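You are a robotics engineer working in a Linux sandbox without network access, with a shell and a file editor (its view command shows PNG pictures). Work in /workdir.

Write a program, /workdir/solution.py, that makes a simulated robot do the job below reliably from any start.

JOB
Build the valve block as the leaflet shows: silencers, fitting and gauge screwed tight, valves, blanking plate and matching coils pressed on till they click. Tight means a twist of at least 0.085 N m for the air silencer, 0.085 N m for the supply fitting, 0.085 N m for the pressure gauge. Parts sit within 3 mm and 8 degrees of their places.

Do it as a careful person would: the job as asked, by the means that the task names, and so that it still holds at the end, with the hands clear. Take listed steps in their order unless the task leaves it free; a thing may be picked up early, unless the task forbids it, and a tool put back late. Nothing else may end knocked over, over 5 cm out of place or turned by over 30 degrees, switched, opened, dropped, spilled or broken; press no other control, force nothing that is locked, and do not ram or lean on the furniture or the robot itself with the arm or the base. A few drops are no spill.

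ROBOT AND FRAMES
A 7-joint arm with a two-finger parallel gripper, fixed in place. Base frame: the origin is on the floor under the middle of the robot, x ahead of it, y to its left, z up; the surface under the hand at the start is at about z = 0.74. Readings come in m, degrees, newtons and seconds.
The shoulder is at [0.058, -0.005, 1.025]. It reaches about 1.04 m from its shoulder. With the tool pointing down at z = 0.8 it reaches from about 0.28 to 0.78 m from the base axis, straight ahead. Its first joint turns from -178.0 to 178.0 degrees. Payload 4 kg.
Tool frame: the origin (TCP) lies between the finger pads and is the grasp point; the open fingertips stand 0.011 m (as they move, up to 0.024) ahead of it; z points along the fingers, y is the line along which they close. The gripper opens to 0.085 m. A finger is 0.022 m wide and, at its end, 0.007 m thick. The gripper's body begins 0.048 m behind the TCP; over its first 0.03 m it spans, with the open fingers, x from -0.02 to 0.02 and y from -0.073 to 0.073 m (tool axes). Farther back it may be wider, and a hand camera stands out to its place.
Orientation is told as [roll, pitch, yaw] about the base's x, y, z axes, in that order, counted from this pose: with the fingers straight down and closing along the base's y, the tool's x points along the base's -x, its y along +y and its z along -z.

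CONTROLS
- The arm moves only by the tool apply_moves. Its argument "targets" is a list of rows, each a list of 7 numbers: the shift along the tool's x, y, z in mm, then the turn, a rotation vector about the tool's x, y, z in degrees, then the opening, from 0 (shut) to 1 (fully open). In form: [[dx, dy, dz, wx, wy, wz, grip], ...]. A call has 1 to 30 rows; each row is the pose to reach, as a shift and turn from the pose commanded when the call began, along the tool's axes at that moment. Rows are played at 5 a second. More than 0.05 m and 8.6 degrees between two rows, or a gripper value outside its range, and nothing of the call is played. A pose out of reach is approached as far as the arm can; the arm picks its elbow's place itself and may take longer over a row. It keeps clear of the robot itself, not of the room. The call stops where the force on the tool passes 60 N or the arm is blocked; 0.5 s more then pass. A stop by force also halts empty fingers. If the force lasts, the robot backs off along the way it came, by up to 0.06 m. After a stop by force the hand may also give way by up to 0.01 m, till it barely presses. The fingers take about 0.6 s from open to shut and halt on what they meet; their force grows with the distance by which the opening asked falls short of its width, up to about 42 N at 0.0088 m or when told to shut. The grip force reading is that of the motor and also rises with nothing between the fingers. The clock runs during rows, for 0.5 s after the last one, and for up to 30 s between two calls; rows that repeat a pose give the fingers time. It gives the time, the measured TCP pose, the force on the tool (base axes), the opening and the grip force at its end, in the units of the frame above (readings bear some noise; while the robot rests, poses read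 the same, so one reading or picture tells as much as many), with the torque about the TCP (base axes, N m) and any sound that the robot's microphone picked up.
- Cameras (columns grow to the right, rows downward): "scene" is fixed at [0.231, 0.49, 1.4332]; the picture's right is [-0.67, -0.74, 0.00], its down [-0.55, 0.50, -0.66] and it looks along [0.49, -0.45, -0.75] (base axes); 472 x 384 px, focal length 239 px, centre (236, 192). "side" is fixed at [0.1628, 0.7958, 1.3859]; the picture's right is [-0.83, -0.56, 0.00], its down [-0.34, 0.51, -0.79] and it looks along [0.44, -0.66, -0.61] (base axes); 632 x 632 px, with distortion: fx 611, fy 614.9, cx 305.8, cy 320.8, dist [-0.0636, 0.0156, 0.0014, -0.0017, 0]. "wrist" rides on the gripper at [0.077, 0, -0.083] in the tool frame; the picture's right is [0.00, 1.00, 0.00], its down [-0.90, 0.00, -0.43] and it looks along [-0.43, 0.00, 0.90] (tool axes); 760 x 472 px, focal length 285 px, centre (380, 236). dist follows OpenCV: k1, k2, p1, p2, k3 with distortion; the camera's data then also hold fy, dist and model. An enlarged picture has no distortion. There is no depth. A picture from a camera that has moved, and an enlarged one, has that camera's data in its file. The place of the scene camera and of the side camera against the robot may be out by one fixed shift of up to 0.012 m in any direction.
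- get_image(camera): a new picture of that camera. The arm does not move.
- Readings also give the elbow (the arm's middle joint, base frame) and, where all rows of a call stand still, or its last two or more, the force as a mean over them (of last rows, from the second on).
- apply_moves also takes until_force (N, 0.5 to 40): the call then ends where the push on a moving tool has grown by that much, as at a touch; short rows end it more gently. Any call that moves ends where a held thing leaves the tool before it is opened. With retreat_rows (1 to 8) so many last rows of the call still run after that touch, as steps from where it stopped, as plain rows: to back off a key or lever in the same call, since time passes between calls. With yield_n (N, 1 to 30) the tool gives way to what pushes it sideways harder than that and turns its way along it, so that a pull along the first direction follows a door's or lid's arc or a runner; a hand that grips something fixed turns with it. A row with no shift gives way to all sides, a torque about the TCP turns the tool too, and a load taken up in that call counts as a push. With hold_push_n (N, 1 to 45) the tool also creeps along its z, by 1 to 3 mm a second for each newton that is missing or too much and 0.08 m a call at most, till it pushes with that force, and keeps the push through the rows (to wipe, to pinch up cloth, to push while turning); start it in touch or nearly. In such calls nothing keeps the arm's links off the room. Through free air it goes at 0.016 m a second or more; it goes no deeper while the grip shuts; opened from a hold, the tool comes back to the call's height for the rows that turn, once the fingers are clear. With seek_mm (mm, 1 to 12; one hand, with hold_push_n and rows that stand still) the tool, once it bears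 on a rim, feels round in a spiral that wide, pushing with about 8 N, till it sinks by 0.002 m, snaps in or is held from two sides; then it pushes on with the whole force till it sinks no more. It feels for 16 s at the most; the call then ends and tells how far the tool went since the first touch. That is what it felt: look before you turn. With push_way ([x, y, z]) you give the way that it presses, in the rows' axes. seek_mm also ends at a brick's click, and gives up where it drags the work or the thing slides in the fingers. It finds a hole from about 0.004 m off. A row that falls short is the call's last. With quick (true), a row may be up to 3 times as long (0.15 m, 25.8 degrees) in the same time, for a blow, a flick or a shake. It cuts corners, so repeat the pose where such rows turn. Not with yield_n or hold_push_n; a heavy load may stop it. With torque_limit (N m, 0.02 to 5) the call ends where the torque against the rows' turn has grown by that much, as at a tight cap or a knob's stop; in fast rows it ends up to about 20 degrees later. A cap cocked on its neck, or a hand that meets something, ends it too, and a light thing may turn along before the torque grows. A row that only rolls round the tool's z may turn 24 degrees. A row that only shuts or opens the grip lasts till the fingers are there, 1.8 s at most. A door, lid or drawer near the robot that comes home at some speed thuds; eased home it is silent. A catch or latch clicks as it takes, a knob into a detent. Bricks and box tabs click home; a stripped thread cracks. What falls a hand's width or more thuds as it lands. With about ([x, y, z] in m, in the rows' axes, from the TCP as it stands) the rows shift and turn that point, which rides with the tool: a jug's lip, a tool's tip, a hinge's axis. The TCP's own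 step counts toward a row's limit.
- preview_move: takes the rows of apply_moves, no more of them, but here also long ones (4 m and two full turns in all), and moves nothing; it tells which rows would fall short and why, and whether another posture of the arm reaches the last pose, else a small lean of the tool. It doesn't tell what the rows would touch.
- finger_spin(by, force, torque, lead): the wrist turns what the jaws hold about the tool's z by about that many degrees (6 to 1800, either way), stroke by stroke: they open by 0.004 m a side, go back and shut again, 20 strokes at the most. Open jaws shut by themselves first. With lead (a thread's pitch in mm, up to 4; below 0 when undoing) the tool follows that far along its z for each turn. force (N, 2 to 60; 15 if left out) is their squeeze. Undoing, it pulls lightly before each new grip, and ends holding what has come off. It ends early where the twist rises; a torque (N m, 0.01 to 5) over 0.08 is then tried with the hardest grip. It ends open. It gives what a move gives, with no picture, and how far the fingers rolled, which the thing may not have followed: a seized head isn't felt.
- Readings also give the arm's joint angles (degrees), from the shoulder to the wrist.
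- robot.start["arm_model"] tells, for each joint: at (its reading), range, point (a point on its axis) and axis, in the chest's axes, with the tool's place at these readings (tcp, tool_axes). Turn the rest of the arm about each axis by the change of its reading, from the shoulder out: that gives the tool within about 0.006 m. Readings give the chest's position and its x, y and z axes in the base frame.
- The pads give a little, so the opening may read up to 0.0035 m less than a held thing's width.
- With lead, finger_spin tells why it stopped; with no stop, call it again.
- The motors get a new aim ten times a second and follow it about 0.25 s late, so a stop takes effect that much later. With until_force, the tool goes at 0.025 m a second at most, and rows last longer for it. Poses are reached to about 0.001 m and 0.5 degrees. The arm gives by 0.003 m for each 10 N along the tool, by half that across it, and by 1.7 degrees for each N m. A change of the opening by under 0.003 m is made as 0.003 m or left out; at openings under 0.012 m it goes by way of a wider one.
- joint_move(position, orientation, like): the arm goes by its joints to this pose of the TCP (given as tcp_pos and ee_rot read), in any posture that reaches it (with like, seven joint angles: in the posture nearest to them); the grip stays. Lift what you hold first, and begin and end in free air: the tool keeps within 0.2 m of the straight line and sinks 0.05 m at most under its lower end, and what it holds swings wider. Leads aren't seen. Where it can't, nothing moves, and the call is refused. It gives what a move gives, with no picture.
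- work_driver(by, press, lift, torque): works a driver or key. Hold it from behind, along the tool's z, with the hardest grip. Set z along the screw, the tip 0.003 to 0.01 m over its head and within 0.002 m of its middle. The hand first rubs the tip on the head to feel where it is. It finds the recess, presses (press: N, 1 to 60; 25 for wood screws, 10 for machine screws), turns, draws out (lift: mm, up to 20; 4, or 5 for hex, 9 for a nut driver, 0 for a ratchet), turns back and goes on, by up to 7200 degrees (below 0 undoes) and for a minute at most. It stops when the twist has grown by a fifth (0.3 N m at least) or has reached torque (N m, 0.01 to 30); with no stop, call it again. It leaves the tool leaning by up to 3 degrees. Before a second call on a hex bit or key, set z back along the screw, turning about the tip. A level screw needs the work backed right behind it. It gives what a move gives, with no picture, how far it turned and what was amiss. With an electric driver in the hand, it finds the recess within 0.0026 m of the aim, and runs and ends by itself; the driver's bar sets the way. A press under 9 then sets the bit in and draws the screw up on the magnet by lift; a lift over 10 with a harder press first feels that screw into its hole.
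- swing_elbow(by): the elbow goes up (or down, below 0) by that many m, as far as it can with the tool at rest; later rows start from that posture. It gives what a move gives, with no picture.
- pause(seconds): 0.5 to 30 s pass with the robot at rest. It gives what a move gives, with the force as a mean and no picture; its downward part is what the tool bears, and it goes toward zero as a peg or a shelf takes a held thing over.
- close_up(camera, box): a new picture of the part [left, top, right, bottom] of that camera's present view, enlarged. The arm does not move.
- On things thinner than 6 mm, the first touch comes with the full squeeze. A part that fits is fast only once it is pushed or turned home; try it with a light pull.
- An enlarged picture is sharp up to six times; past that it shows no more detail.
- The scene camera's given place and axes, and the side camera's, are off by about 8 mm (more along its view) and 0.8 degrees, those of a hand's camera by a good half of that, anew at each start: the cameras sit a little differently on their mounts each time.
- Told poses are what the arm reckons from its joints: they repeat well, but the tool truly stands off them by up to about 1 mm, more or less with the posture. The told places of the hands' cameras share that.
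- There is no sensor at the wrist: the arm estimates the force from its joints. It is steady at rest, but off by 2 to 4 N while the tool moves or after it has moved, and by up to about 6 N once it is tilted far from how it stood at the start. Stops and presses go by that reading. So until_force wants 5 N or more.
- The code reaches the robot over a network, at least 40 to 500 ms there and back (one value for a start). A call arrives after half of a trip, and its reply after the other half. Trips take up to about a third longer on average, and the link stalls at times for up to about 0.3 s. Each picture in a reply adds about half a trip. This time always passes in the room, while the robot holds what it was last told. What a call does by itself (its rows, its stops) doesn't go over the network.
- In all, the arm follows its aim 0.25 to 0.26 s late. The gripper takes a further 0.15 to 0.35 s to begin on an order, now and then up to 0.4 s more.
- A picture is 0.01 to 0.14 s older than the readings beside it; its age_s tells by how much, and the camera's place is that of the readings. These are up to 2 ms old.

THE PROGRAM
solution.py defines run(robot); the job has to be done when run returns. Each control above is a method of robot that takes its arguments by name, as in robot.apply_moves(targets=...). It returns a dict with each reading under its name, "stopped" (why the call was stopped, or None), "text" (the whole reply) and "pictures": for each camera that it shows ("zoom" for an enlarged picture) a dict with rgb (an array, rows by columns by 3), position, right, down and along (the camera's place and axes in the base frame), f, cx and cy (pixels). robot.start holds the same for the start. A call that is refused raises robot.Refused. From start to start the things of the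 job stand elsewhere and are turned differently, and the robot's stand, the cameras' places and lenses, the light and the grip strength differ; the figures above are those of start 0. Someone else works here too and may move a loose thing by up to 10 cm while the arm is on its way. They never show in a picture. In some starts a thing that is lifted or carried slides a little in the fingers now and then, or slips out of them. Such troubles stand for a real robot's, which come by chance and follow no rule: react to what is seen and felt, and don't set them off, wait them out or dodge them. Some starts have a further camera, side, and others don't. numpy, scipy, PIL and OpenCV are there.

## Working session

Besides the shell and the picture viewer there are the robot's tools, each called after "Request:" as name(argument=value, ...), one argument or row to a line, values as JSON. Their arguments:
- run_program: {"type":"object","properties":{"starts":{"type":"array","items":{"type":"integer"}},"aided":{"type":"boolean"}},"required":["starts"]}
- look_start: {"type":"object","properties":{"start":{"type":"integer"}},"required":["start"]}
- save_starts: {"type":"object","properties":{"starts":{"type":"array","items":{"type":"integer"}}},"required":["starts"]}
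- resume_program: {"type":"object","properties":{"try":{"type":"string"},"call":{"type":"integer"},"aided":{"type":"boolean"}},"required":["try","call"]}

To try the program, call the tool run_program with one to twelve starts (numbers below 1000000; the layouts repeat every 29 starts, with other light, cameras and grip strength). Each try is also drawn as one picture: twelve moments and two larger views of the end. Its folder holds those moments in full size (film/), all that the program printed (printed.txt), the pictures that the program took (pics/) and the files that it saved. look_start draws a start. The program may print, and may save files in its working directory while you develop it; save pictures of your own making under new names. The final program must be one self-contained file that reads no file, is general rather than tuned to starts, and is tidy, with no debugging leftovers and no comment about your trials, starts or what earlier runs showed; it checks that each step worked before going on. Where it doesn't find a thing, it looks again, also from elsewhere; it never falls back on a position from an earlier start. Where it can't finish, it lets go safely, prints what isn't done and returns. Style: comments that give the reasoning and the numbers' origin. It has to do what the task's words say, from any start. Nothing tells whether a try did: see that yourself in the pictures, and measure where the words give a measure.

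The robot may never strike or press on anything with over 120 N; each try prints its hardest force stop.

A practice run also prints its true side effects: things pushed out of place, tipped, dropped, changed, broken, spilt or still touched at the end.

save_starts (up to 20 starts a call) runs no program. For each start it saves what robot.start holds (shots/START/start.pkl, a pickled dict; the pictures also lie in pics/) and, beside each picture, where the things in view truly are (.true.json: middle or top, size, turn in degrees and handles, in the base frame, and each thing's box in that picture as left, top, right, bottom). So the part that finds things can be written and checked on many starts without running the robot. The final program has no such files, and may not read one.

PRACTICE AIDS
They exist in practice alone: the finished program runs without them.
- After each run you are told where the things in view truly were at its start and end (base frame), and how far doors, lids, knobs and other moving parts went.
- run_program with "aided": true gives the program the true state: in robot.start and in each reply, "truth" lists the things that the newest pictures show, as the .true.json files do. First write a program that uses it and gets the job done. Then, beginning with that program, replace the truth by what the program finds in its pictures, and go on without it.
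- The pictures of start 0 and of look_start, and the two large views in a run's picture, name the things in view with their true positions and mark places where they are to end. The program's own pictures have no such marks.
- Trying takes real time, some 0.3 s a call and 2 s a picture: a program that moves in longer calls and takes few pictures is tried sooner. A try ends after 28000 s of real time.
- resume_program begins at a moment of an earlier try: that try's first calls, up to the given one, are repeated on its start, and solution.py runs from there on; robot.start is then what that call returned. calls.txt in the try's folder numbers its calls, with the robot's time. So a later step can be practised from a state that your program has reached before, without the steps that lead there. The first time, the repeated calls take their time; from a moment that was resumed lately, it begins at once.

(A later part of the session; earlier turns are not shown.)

Request:
run_program(
  starts=[5000,5001,5002,5003,5004,5005,5006,5007,5008,5009],
)

```text
start 5000: the program ran to its end; ended at 1515 s after 577 calls; force stops 0; side effects: none; picture: runs/034_start5000/film.png
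truly, at the start (base frame, m): valve manifold middle [0.592, 0.34, 0.756], turned -91.0 degrees; air silencer middle [0.523, 0.667, 0.748], turned 162.0 degrees; air silencer middle [0.473, 0.681, 0.748], turned -7.0 degrees; supply fitting middle [0.434, 0.544, 0.749], turned -77.0 degrees; pressure gauge middle [0.485, 0.398, 0.76], turned 9.0 degrees; blue valve middle [0.42, 0.312, 0.75], turned -175.0 degrees; red valve middle [0.723, -0.066, 0.75], turned 74.0 degrees; yellow valve middle [0.659, 0.031, 0.755], turned -12.0 degrees; blanking plate middle [0.498, 0.14, 0.752], turned -176.0 degrees; blue solenoid coil middle [0.642, -0.12, 0.753], turned 69.0 degrees; red solenoid coil middle [0.496, -0.001, 0.753], turned -88.0 degrees; yellow solenoid coil middle [0.409, -0.028, 0.753], turned -52.0 degrees; valve block leaflet middle [0.774, 0.344, 0.873], turned -90.0 degrees; valve holder middle [0.6, 0.047, 0.747], turned -99.0 degrees; fitting holder middle [0.543, 0.56, 0.747], turned -90.0 degrees
truly, at the end (base frame, m): valve manifold middle [0.593, 0.343, 0.756], turned -92.0 degrees; air silencer middle [0.573, 0.454, 0.785], turned 149.0 degrees; air silencer middle [0.625, 0.452, 0.785], turned 61.0 degrees; supply fitting middle [0.571, 0.404, 0.782], turned 148.0 degrees; pressure gauge middle [0.621, 0.402, 0.79], turned -130.0 degrees; blue valve middle [0.596, 0.356, 0.796], turned -92.0 degrees; red valve middle [0.594, 0.316, 0.797], turned -92.0 degrees; yellow valve middle [0.593, 0.276, 0.797], turned -92.0 degrees; blanking plate middle [0.591, 0.236, 0.776], turned -92.0 degrees; blue solenoid coil middle [0.618, 0.355, 0.815], turned 132.0 degrees; red solenoid coil middle [0.616, 0.315, 0.815], turned -62.0 degrees; yellow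 solenoid coil middle [0.615, 0.275, 0.815], turned -3.0 degrees; valve holder middle [0.599, 0.044, 0.747], turned -99.0 degrees; valve block leaflet middle [0.774, 0.344, 0.873], turned -90.0 degrees
The valve block is built.

start 5001: the program ran to its end; ended at 1375 s after 620 calls; force stops 0; side effects: none; picture: runs/034_start5001/film.png
truly, at the start (base frame, m): valve manifold middle [0.647, 0.148, 0.756], turned -92.0 degrees; air silencer middle [0.48, 0.305, 0.748], turned 34.0 degrees; air silencer middle [0.686, 0.361, 0.748], turned 162.0 degrees; supply fitting middle [0.509, 0.145, 0.749], turned -44.0 degrees; pressure gauge middle [0.743, 0.489, 0.76], turned 57.0 degrees; blue valve middle [0.505, -0.119, 0.75], turned 168.0 degrees; red valve middle [0.531, -0.246, 0.75], turned -105.0 degrees; yellow valve middle [0.556, 0.121, 0.75], turned -27.0 degrees; blanking plate middle [0.469, 0.063, 0.752], turned 147.0 degrees; blue solenoid coil middle [0.558, 0.22, 0.753], turned 179.0 degrees; red solenoid coil middle [0.527, 0.016, 0.753], turned -175.0 degrees; yellow solenoid coil middle [0.46, -0.024, 0.753], turned -125.0 degrees; valve holder middle [0.628, -0.095, 0.747], turned -90.0 degrees
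truly, at the end (base frame, m): valve manifold middle [0.647, 0.147, 0.756], turned -92.0 degrees; air silencer middle [0.627, 0.258, 0.785], turned 118.0 degrees; air silencer middle [0.679, 0.256, 0.785], turned 27.0 degrees; supply fitting middle [0.625, 0.208, 0.782], turned 15.0 degrees; pressure gauge middle [0.675, 0.206, 0.79], turned 124.0 degrees; blue valve middle [0.65, 0.16, 0.796], turned -92.0 degrees; red valve middle [0.648, 0.12, 0.796], turned -92.0 degrees; yellow valve middle [0.647, 0.08, 0.797], turned -92.0 degrees; blanking plate middle [0.645, 0.04, 0.776], turned 88.0 degrees; blue solenoid coil middle [0.672, 0.16, 0.815], turned 122.0 degrees; red solenoid coil middle [0.67, 0.12, 0.815], turned -150.0 degrees; yellow solenoid coil middle [0.669, 0.08, 0.815], turned -128.0 degrees; valve block leaflet middle [0.817, 0.17, 0.873], turned -90.0 degrees; valve holder middle [0.628, -0.095, 0.747], turned -90.0 degrees; fitting holder middle [0.593, 0.41, 0.747], turned -90.0 degrees
Looking again: the silencer 2 is not as it was.
The valve block is built.

start 5002: the program ran to its end; ended at 1403 s after 584 calls; force stops 0; side effects: none; picture: runs/034_start5002/film.png
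truly, at the start (base frame, m): valve manifold middle [0.586, 0.02, 0.756], turned -90.0 degrees; air silencer middle [0.47, 0.154, 0.748], turned 146.0 degrees; air silencer middle [0.423, 0.273, 0.748], turned 148.0 degrees; supply fitting middle [0.392, -0.001, 0.749], turned 96.0 degrees; pressure gauge middle [0.67, 0.31, 0.76], turned 161.0 degrees; blue valve middle [0.469, -0.41, 0.75], turned 119.0 degrees; red valve middle [0.69, -0.359, 0.75], turned 176.0 degrees; yellow valve middle [0.49, -0.179, 0.75], turned 134.0 degrees; blanking plate middle [0.463, 0.035, 0.752], turned -45.0 degrees; blue solenoid coil middle [0.428, -0.089, 0.753], turned -62.0 degrees; red solenoid coil middle [0.445, -0.324, 0.753], turned -32.0 degrees; yellow solenoid coil middle [0.494, -0.314, 0.753], turned -110.0 degrees; fitting holder middle [0.543, 0.26, 0.747], turned -90.0 degrees; valve block leaflet middle [0.761, 0.048, 0.873], turned -88.0 degrees
truly, at the end (base frame, m): valve manifold middle [0.579, 0.026, 0.756], turned -88.0 degrees; air silencer middle [0.602, 0.137, 0.785], turned -148.0 degrees; air silencer middle [0.55, 0.135, 0.785], turned 9.0 degrees; supply fitting middle [0.552, 0.085, 0.782], turned 122.0 degrees; pressure gauge middle [0.602, 0.087, 0.79], turned 107.0 degrees; blue valve middle [0.58, 0.039, 0.797], turned -88.0 degrees; red valve middle [0.582, -0.001, 0.797], turned -88.0 degrees; yellow valve middle [0.584, -0.041, 0.797], turned -88.0 degrees; blanking plate middle [0.585, -0.081, 0.776], turned -87.0 degrees; blue solenoid coil middle [0.602, 0.04, 0.815], turned -66.0 degrees; red solenoid coil middle [0.604, 0.0, 0.815], turned 3.0 degrees; yellow solenoid coil middle [0.606, -0.04, 0.815], turned -73.0 degrees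; valve block leaflet middle [0.761, 0.048, 0.873], turned -88.0 degrees; valve holder middle [0.577, -0.246, 0.747], turned -90.0 degrees
The valve block is built.

start 5003: the program ran to its end; ended at 1332 s after 604 calls; force stops 0; side effects: none; picture: runs/034_start5003/film.png
truly, at the start (base frame, m): valve manifold middle [0.595, 0.203, 0.756], turned -92.0 degrees; air silencer middle [0.51, 0.286, 0.748], turned 18.0 degrees; air silencer middle [0.443, 0.179, 0.748], turned -28.0 degrees; supply fitting middle [0.473, 0.07, 0.749], turned 110.0 degrees; pressure gauge middle [0.552, 0.554, 0.76], turned 31.0 degrees; blue valve middle [0.773, -0.155, 0.75], turned -5.0 degrees; red valve middle [0.455, -0.087, 0.75], turned -84.0 degrees; yellow valve middle [0.467, -0.245, 0.75], turned -42.0 degrees; blanking plate middle [0.418, 0.082, 0.752], turned -6.0 degrees; blue solenoid coil middle [0.679, -0.15, 0.753], turned -2.0 degrees; red solenoid coil middle [0.573, -0.253, 0.753], turned 25.0 degrees; yellow solenoid coil middle [0.472, 0.009, 0.753], turned 70.0 degrees; red module box middle [0.393, -0.535, 0.753], turned -88.0 degrees; blue module box middle [0.293, -0.535, 0.753], turned -92.0 degrees; valve holder middle [0.578, -0.095, 0.747], turned -90.0 degrees
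truly, at the end (base frame, m): valve manifold middle [0.595, 0.197, 0.756], turned -93.0 degrees; air silencer middle [0.629, 0.306, 0.785], turned 57.0 degrees; air silencer middle [0.577, 0.309, 0.785], turned 151.0 degrees; supply fitting middle [0.574, 0.259, 0.782], turned 117.0 degrees; pressure gauge middle [0.624, 0.256, 0.79], turned -117.0 degrees; blue valve middle [0.597, 0.21, 0.796], turned -93.0 degrees; red valve middle [0.595, 0.17, 0.797], turned -93.0 degrees; yellow valve middle [0.592, 0.13, 0.797], turned -93.0 degrees; blanking plate middle [0.59, 0.091, 0.776], turned -94.0 degrees; blue solenoid coil middle [0.619, 0.209, 0.815], turned -5.0 degrees; red solenoid coil middle [0.617, 0.169, 0.815], turned 15.0 degrees; yellow solenoid coil middle [0.614, 0.129, 0.815], turned 41.0 degrees; valve block leaflet middle [0.767, 0.155, 0.873], turned -90.0 degrees; valve holder middle [0.578, -0.095, 0.747], turned -90.0 degrees; fitting holder middle [0.542, 0.413, 0.747], turned -90.0 degrees
Looking again: the blue valve slipped out of the fingers.
The valve block is built.

start 5004: the program ran to its end; ended at 1392 s after 566 calls; force stops 0; side effects: none; picture: runs/034_start5004/film.png
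truly, at the start (base frame, m): valve manifold middle [0.699, 0.179, 0.756], turned -87.0 degrees; air silencer middle [0.617, 0.523, 0.748], turned -57.0 degrees; air silencer middle [0.606, 0.16, 0.748], turned 147.0 degrees; supply fitting middle [0.545, 0.163, 0.749], turned 152.0 degrees; pressure gauge middle [0.538, 0.292, 0.76], turned 13.0 degrees; blue valve middle [0.846, -0.174, 0.75], turned -168.0 degrees; red valve middle [0.636, -0.181, 0.779], turned 30.0 degrees; yellow valve middle [0.661, -0.025, 0.779], turned -86.0 degrees; blanking plate middle [0.571, -0.005, 0.752], turned -160.0 degrees; blue solenoid coil middle [0.51, -0.093, 0.753], turned -53.0 degrees; red solenoid coil middle [0.657, -0.285, 0.753], turned 9.0 degrees; yellow solenoid coil middle [0.601, 0.067, 0.753], turned -156.0 degrees; valve holder middle [0.666, -0.094, 0.747], turned -86.0 degrees; red module box middle [0.493, -0.535, 0.753], turned -88.0 degrees
truly, at the end (base frame, m): valve manifold middle [0.701, 0.179, 0.756], turned -87.0 degrees; air silencer middle [0.723, 0.291, 0.785], turned 93.0 degrees; air silencer middle [0.671, 0.288, 0.785], turned 123.0 degrees; supply fitting middle [0.673, 0.238, 0.782], turned 93.0 degrees; pressure gauge middle [0.723, 0.241, 0.79], turned -161.0 degrees; blue valve middle [0.702, 0.193, 0.797], turned -87.0 degrees; red valve middle [0.704, 0.153, 0.796], turned -87.0 degrees; yellow valve middle [0.706, 0.113, 0.797], turned -87.0 degrees; blanking plate middle [0.708, 0.073, 0.776], turned 93.0 degrees; blue solenoid coil middle [0.724, 0.194, 0.815], turned -25.0 degrees; red solenoid coil middle [0.726, 0.154, 0.815], turned 35.0 degrees; yellow solenoid coil middle [0.728, 0.114, 0.815], turned -145.0 degrees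; valve holder middle [0.666, -0.094, 0.747], turned -86.0 degrees; valve block leaflet middle [0.867, 0.17, 0.873], turned -90.0 degrees
Looking again: the blue valve is not as it was.
The valve block is built.

start 5005: the program ran to its end; ended at 1335 s after 614 calls; force stops 0; side effects: none; picture: runs/034_start5005/film.png
truly, at the start (base frame, m): valve manifold middle [0.557, 0.225, 0.756], turned -45.0 degrees; air silencer middle [0.447, 0.501, 0.748], turned 162.0 degrees; air silencer middle [0.304, 0.249, 0.748], turned 80.0 degrees; supply fitting middle [0.412, 0.527, 0.749], turned 34.0 degrees; pressure gauge middle [0.409, 0.211, 0.76], turned -9.0 degrees; blue valve middle [0.43, 0.107, 0.75], turned -168.0 degrees; red valve middle [0.729, -0.077, 0.752], turned -130.0 degrees; yellow valve middle [0.557, 0.032, 0.75], turned 24.0 degrees; blanking plate middle [0.935, -0.021, 0.752], turned 106.0 degrees; blue solenoid coil middle [0.763, -0.171, 0.753], turned -57.0 degrees; red solenoid coil middle [0.655, -0.042, 0.753], turned 119.0 degrees; yellow solenoid coil middle [0.475, -0.009, 0.753], turned -89.0 degrees; valve block leaflet middle [0.71, 0.317, 0.873], turned -45.0 degrees; fitting holder middle [0.342, 0.356, 0.747], turned -45.0 degrees; valve holder middle [0.723, 0.023, 0.747], turned -45.0 degrees
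truly, at the end (base frame, m): valve manifold middle [0.557, 0.225, 0.756], turned -45.0 degrees; air silencer middle [0.461, 0.285, 0.785], turned 15.0 degrees; air silencer middle [0.498, 0.322, 0.785], turned -102.0 degrees; supply fitting middle [0.497, 0.25, 0.782], turned -134.0 degrees; pressure gauge middle [0.532, 0.285, 0.79], turned 76.0 degrees; blue valve middle [0.549, 0.236, 0.796], turned -45.0 degrees; red valve middle [0.577, 0.208, 0.797], turned -45.0 degrees; yellow valve middle [0.606, 0.179, 0.797], turned -45.0 degrees; blanking plate middle [0.634, 0.151, 0.776], turned 135.0 degrees; blue solenoid coil middle [0.564, 0.251, 0.815], turned -12.0 degrees; red solenoid coil middle [0.593, 0.223, 0.815], turned 133.0 degrees; yellow solenoid coil middle [0.621, 0.195, 0.815], turned -74.0 degrees; fitting holder middle [0.342, 0.356, 0.747], turned -45.0 degrees; valve block leaflet middle [0.71, 0.317, 0.873], turned -45.0 degrees; valve holder middle [0.723, 0.024, 0.747], turned -45.0 degrees
The valve block is built.

start 5006: the program ran to its end; ended at 1378 s after 589 calls; force stops 0; side effects: none; picture: runs/034_start5006/film.png
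truly, at the start (base frame, m): valve manifold middle [0.694, 0.084, 0.756], turned -91.0 degrees; air silencer middle [0.685, 0.451, 0.748], turned 72.0 degrees; air silencer middle [0.731, 0.279, 0.748], turned 93.0 degrees; supply fitting middle [0.552, 0.259, 0.749], turned 159.0 degrees; pressure gauge middle [0.529, 0.072, 0.76], turned -120.0 degrees; blue valve middle [0.532, -0.036, 0.75], turned -100.0 degrees; red valve middle [0.557, -0.222, 0.75], turned 126.0 degrees; yellow valve middle [0.716, -0.352, 0.75], turned 79.0 degrees; blanking plate middle [0.681, -0.149, 0.759], turned -93.0 degrees; blue solenoid coil middle [0.568, 0.151, 0.753], turned 94.0 degrees; red solenoid coil middle [0.513, -0.113, 0.753], turned -35.0 degrees; yellow solenoid coil middle [0.577, -0.119, 0.753], turned -171.0 degrees; valve holder middle [0.68, -0.172, 0.747], turned -93.0 degrees
truly, at the end (base frame, m): valve manifold middle [0.695, 0.084, 0.756], turned -91.0 degrees; air silencer middle [0.723, 0.194, 0.785], turned 120.0 degrees; air silencer middle [0.671, 0.194, 0.785], turned 121.0 degrees; supply fitting middle [0.671, 0.144, 0.782], turned 29.0 degrees; pressure gauge middle [0.721, 0.144, 0.79], turned -161.0 degrees; blue valve middle [0.697, 0.097, 0.797], turned -91.0 degrees; red valve middle [0.697, 0.057, 0.797], turned -91.0 degrees; yellow valve middle [0.696, 0.017, 0.797], turned -91.0 degrees; blanking plate middle [0.695, -0.023, 0.776], turned -90.0 degrees; blue solenoid coil middle [0.719, 0.097, 0.815], turned 59.0 degrees; red solenoid coil middle [0.719, 0.057, 0.815], turned -31.0 degrees; yellow solenoid coil middle [0.718, 0.017, 0.815], turned -178.0 degrees; valve holder middle [0.681, -0.171, 0.747], turned -93.0 degrees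; valve block leaflet middle [0.863, 0.118, 0.873], turned -90.0 degrees; fitting holder middle [0.643, 0.31, 0.747], turned -90.0 degrees
The valve block is built.

start 5007: the program ran to its end; ended at 1428 s after 654 calls; force stops 0; side effects: none; picture: runs/034_start5007/film.png
truly, at the start (base frame, m): valve manifold middle [0.688, 0.101, 0.756], turned -85.0 degrees; air silencer middle [0.727, 0.325, 0.748], turned 37.0 degrees; air silencer middle [0.61, 0.426, 0.748], turned -127.0 degrees; supply fitting middle [0.665, 0.37, 0.749], turned 102.0 degrees; pressure gauge middle [0.57, 0.063, 0.76], turned 175.0 degrees; blue valve middle [0.819, -0.308, 0.75], turned -73.0 degrees; red valve middle [0.547, -0.334, 0.75], turned -89.0 degrees; yellow valve middle [0.545, -0.139, 0.75], turned 166.0 degrees; blanking plate middle [0.503, 0.097, 0.752], turned -3.0 degrees; blue solenoid coil middle [0.621, -0.355, 0.753], turned 9.0 degrees; red solenoid coil middle [0.521, -0.033, 0.753], turned -171.0 degrees; yellow solenoid coil middle [0.572, -0.048, 0.753], turned 155.0 degrees; valve holder middle [0.678, -0.195, 0.747], turned -90.0 degrees; valve block leaflet middle [0.867, 0.042, 0.873], turned -90.0 degrees; fitting holder middle [0.615, 0.304, 0.747], turned -90.0 degrees
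truly, at the end (base frame, m): valve manifold middle [0.688, 0.097, 0.756], turned -85.0 degrees; air silencer middle [0.653, 0.204, 0.785], turned 125.0 degrees; air silencer middle [0.705, 0.209, 0.785], turned 36.0 degrees; supply fitting middle [0.658, 0.154, 0.782], turned -175.0 degrees; pressure gauge middle [0.707, 0.159, 0.79], turned -137.0 degrees; blue valve middle [0.688, 0.11, 0.796], turned -85.0 degrees; red valve middle [0.692, 0.07, 0.797], turned -85.0 degrees; yellow valve middle [0.696, 0.03, 0.797], turned -85.0 degrees; blanking plate middle [0.699, -0.009, 0.776], turned 95.0 degrees; blue solenoid coil middle [0.71, 0.112, 0.815], turned 68.0 degrees; red solenoid coil middle [0.714, 0.072, 0.815], turned -162.0 degrees; yellow solenoid coil middle [0.718, 0.032, 0.815], turned 148.0 degrees; valve holder middle [0.678, -0.195, 0.747], turned -90.0 degrees; valve block leaflet middle [0.867, 0.042, 0.873], turned -90.0 degrees
Looking again: the blue coil is not as it was.
The valve block is built.

start 5008: the program ran to its end; ended at 1281 s after 582 calls; force stops 0; side effects: none; picture: runs/034_start5008/film.png
truly, at the start (base frame, m): valve manifold middle [0.576, 0.153, 0.756], turned -89.0 degrees; air silencer middle [0.411, 0.279, 0.748], turned -84.0 degrees; air silencer middle [0.423, 0.218, 0.748], turned -91.0 degrees; supply fitting middle [0.471, 0.275, 0.749], turned -23.0 degrees; pressure gauge middle [0.574, 0.491, 0.76], turned 26.0 degrees; blue valve middle [0.513, -0.076, 0.75], turned -171.0 degrees; red valve middle [0.454, -0.048, 0.75], turned -61.0 degrees; yellow valve middle [0.447, -0.279, 0.75], turned 41.0 degrees; blanking plate middle [0.712, -0.281, 0.752], turned 120.0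 degrees; blue solenoid coil middle [0.411, 0.07, 0.753], turned -129.0 degrees; red solenoid coil middle [0.484, -0.135, 0.753], turned -150.0 degrees; yellow solenoid coil middle [0.446, 0.159, 0.753], turned -55.0 degrees; fitting holder middle [0.543, 0.36, 0.747], turned -90.0 degrees
truly, at the end (base frame, m): valve manifold middle [0.576, 0.154, 0.756], turned -90.0 degrees; air silencer middle [0.551, 0.264, 0.785], turned 121.0 degrees; air silencer middle [0.603, 0.264, 0.785], turned -149.0 degrees; supply fitting middle [0.551, 0.214, 0.782], turned 150.0 degrees; pressure gauge middle [0.601, 0.214, 0.79], turned -81.0 degrees; blue valve middle [0.578, 0.167, 0.797], turned -90.0 degrees; red valve middle [0.578, 0.127, 0.796], turned -90.0 degrees; yellow valve middle [0.578, 0.087, 0.796], turned -90.0 degrees; blanking plate middle [0.578, 0.047, 0.776], turned 90.0 degrees; blue solenoid coil middle [0.6, 0.167, 0.815], turned -101.0 degrees; red solenoid coil middle [0.6, 0.127, 0.815], turned -123.0 degrees; yellow solenoid coil middle [0.6, 0.087, 0.815], turned -55.0 degrees; fitting holder middle [0.543, 0.36, 0.747], turned -90.0 degrees; valve block leaflet middle [0.775, 0.125, 0.873], turned -90.0 degrees
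Looking again: joint_move was refused: it found no way there; nothing moved.
The valve block is built.

start 5009: the program ran to its end; ended at 1502 s after 680 calls; force stops 0; side effects: none; picture: runs/034_start5009/film.png
truly, at the start (base frame, m): valve manifold middle [0.62, 0.18, 0.756], turned -95.0 degrees; air silencer middle [0.64, 0.543, 0.748], turned 80.0 degrees; air silencer middle [0.476, 0.349, 0.748], turned 147.0 degrees; supply fitting middle [0.445, 0.181, 0.749], turned -33.0 degrees; pressure gauge middle [0.762, 0.43, 0.76], turned 106.0 degrees; blue valve middle [0.553, -0.246, 0.75], turned -24.0 degrees; red valve middle [0.76, -0.16, 0.75], turned -153.0 degrees; yellow valve middle [0.59, 0.028, 0.763], turned -77.0 degrees; blanking plate middle [0.478, -0.133, 0.752], turned -173.0 degrees; blue solenoid coil middle [0.529, 0.245, 0.753], turned -158.0 degrees; red solenoid coil middle [0.522, 0.142, 0.753], turned 104.0 degrees; yellow solenoid coil middle [0.529, -0.139, 0.753], turned -7.0 degrees; valve holder middle [0.628, -0.095, 0.747], turned -90.0 degrees; valve block leaflet middle [0.804, 0.162, 0.873], turned -89.0 degrees
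truly, at the end (base frame, m): valve manifold middle [0.623, 0.179, 0.756], turned -95.0 degrees; air silencer middle [0.608, 0.291, 0.785], turned 116.0 degrees; air silencer middle [0.66, 0.286, 0.785], turned 115.0 degrees; supply fitting middle [0.604, 0.241, 0.782], turned 55.0 degrees; pressure gauge middle [0.653, 0.237, 0.79], turned -72.0 degrees; blue valve middle [0.626, 0.192, 0.797], turned -95.0 degrees; red valve middle [0.622, 0.152, 0.797], turned -95.0 degrees; yellow valve middle [0.619, 0.112, 0.796], turned -95.0 degrees; blanking plate middle [0.615, 0.073, 0.776], turned -95.0 degrees; blue solenoid coil middle [0.648, 0.19, 0.815], turned 163.0 degrees; red solenoid coil middle [0.644, 0.15, 0.815], turned 70.0 degrees; yellow solenoid coil middle [0.641, 0.11, 0.815], turned 1.0 degrees; valve block leaflet middle [0.804, 0.162, 0.873], turned -89.0 degrees; valve holder middle [0.63, -0.095, 0.747], turned -89.0 degrees; fitting holder middle [0.593, 0.41, 0.747], turned -90.0 degrees
Looking again: the gauge is not as it was.
Looking again: the plate slipped out of the fingers.
The valve block is built.
```

```bash
cd /workdir; ls runs/034_start5000; head -c 1500 runs/034_start5000/calls.txt; grep -ciE "snap|click" runs/034_start500*/calls.txt; grep -ciE "thud|crack" runs/034_start500*/calls.txt
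cat > chk.py <<'EOF'
import numpy as np
want=[(-110,26,785),(-110,-26,785),(-60,-26,782),(-60,24,790),(-13,None,796.5),(27,None,796.5),(67,None,796.5),(107,0,776),(-13,22,815),(27,22,815),(67,22,815)]
D={
5000:((.593,.343,-92),[(.573,.454,.785),(.625,.452,.785),(.571,.404,.782),(.621,.402,.79),(.596,.356,.796),(.594,.316,.797),(.593,.276,.797),(.591,.236,.776),(.618,.355,.815),(.616,.315,.815),(.615,.275,.815)]),
5001:((.647,.147,-92),[(.627,.258,.785),(.679,.256,.785),(.625,.208,.782),(.675,.206,.79),(.65,.16,.796),(.648,.12,.796),(.647,.08,.797),(.645,.04,.776),(.672,.16,.815),(.67,.12,.815),(.669,.08,.815)]),
5002:((.579,.026,-88),[(.602,.137,.785),(.55,.135,.785),(.552,.085,.782),(.602,.087,.79),(.58,.039,.797),(.582,-.001,.797),(.584,-.041,.797),(.585,-.081,.776),(.602,.04,.815),(.604,0,.815),(.606,-.04,.815)]),
5003:((.595,.197,-93),[(.629,.306,.785),(.577,.309,.785),(.574,.259,.782),(.624,.256,.79),(.597,.21,.796),(.595,.17,.797),(.592,.13,.797),(.59,.091,.776),(.619,.209,.815),(.617,.169,.815),(.614,.129,.815)]),
5004:((.701,.179,-87),[(.723,.291,.785),(.671,.288,.785),(.673,.238,.782),(.723,.241,.79),(.702,.193,.797),(.704,.153,.796),(.706,.113,.797),(.708,.073,.776),(.724,.194,.815),(.726,.154,.815),(.728,.114,.815)]),
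5005:((.557,.225,-45),[(.461,.285,.785),(.498,.322,.785),(.497,.25,.782),(.532,.285,.79),(.549,.236,.796),(.577,.208,.797),(.606,.179,.797),(.634,.151,.776),(.564,.251,.815),(.593,.223,.815),(.621,.195,.815)]),
5006:((.695,.084,-91),[(.723,.194,.785),(.671,.194,.785),(.671,.144,.782),(.721,.144,.79),(.697,.097,.797),(.697,.057,.797),(.696,.017,.797),(.695,-.023,.776),(.719,.097,.815),(.719,.057,.815),(.718,.017,.815)]),
5007:((.688,.097,-85),[(.653,.204,.785),(.705,.209,.785),(.658,.154,.782),(.707,.159,.79),(.688,.11,.796),(.692,.07,.797),(.696,.03,.797),(.699,-.009,.776),(.71,.112,.815),(.714,.072,.815),(.718,.032,.815)]),
5008:((.576,.154,-90),[(.551,.264,.785),(.603,.264,.785),(.551,.214,.782),(.601,.214,.79),(.578,.167,.797),(.578,.127,.796),(.578,.087,.796),(.578,.047,.776),(.6,.167,.815),(.6,.127,.815),(.6,.087,.815)]),
5009:((.623,.179,-95),[(.608,.291,.785),(.66,.286,.785),(.604,.241,.782),(.653,.237,.79),(.626,.192,.797),(.622,.152,.797),(.619,.112,.796),(.615,.073,.776),(.648,.19,.815),(.644,.15,.815),(.641,.11,.815)]),
}
for s,((x,y,a),P) in D.items():
    a=np.radians(a); R=np.array([[np.cos(a),np.sin(a)],[-np.sin(a),np.cos(a)]]); P=np.array(P)
    L=np.c_[(P[:,:2]-[x,y])@R.T,P[:,2]]*1000
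    L[:2]=L[:2][np.argsort(-L[:2,1])]
    # the manifold's reported middle is offset by its front rings
    W=np.array([(u,0 if v is None else v,w) for u,v,w in want]); e=L-W; off=np.median(e,0); off[2]=0
    print(s,'common offset',off.round(1),'max dev',np.abs(e-off).max(0).round(1))
EOF
python3 chk.py
```

```text
calls.txt
film
film.png
pics
printed.txt
solution.py
1 3.6 s joint_move
2 7.2 s joint_move
3 10.7 s joint_move
4 11.1 s get_image
5 13.2 s joint_move
6 15.0 s joint_move
7 15.4 s get_image
8 17.7 s joint_move
9 19.6 s joint_move
10 20.0 s get_image
11 31.4 s joint_move
12 33.9 s joint_move
13 36.3 s joint_move
14 36.7 s close_up
15 37.3 s close_up
16 38.0 s close_up
17 40.5 s joint_move
18 40.9 s close_up
19 41.5 s close_up
20 42.1 s close_up
21 42.7 s close_up
22 43.3 s close_up
23 43.9 s close_up
24 46.9 s joint_move
25 49.3 s joint_move
26 49.7 s close_up
27 50.3 s close_up
28 50.9 s close_up
29 51.5 s close_up
30 52.2 s close_up
31 52.8 s close_up
32 55.5 s joint_move
33 57.3 s joint_move
34 57.7 s close_up
35 58.3 s close_up
36 59.0 s close_up
37 59.6 s close_up
38 62.7 s joint_move
39 63.1 s close_up
40 63.7 s close_up
41 64.3 s close_up
42 68.2 s joint_move
43 70.7 s joint_move
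44 71.1 s close_up
45 74.4 s joint_move
46 77.4 s joint_move
47 77.8 s close_up
48 81.6 s joint_move
49 85.2 s joint_move
50 85.6 s close_up
51 118.5 s joint_move
52 120.5 s joint_move
53 121.0 s close_up
54 123.8 s joint_move
55 124.2 s close_up
56 127.4 s joint_move
57 127.8 s close_up
58 130.5 s joint_move
59 130.9 s close_up
60 134.6 s apply_moves
61 137.3 s joint_move
62 139.8 s joint_move
63 140.2 s close_up
64 141.8 s apply_moves
65 143.6 s apply_moves
66 145.8 s apply_moves
67 147.3 s apply_moves
68 149.2 s joint_move
69 153.0 s joint_move
70 155.9 s joint_move
71 157.2 s joint_move
72 157.6 s close_up
73 159.1 s apply_moves
74 160.5 s appruns/034_start5000/calls.txt:0
runs/034_start5001/calls.txt:0
runs/034_start5002/calls.txt:0
runs/034_start5003/calls.txt:0
runs/034_start5004/calls.txt:0
runs/034_start5005/calls.txt:0
runs/034_start5006/calls.txt:0
runs/034_start5007/calls.txt:0
runs/034_start5008/calls.txt:0
runs/034_start5009/calls.txt:0
runs/034_start5000/calls.txt:0
runs/034_start5001/calls.txt:0
runs/034_start5002/calls.txt:0
runs/034_start5003/calls.txt:0
runs/034_start5004/calls.txt:0
runs/034_start5005/calls.txt:0
runs/034_start5006/calls.txt:0
runs/034_start5007/calls.txt:0
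runs/034_start5008/calls.txt:0
runs/034_start5009/calls.txt:0
5000 common offset [-0.   2.1  0. ] max dev [0.2 0.4 0.5]
5001 common offset [-0.1  2.1  0. ] max dev [0.8 0.4 0.5]
5002 common offset [0.  1.5 0. ] max dev [0.2 1.2 0.5]
5003 common offset [-0.2  1.4  0. ] max dev [0.7 0.9 0.5]
5004 common offset [-0.8  1.6  0. ] max dev [0.4 0.5 0.5]
5005 common offset [-0.3  2.   0. ] max dev [0.5 1.5 0.5]
5006 common offset [-0.   1.8  0. ] max dev [0.5 1.7 0.5]
5007 common offset [0.2 1.2 0. ] max dev [0.6 1.  0.5]
5008 common offset [-0.  2.  0.] max dev [0.  1.  0.5]
5009 common offset [-0.1  1.5  0. ] max dev [0.6 0.7 0.5]
```

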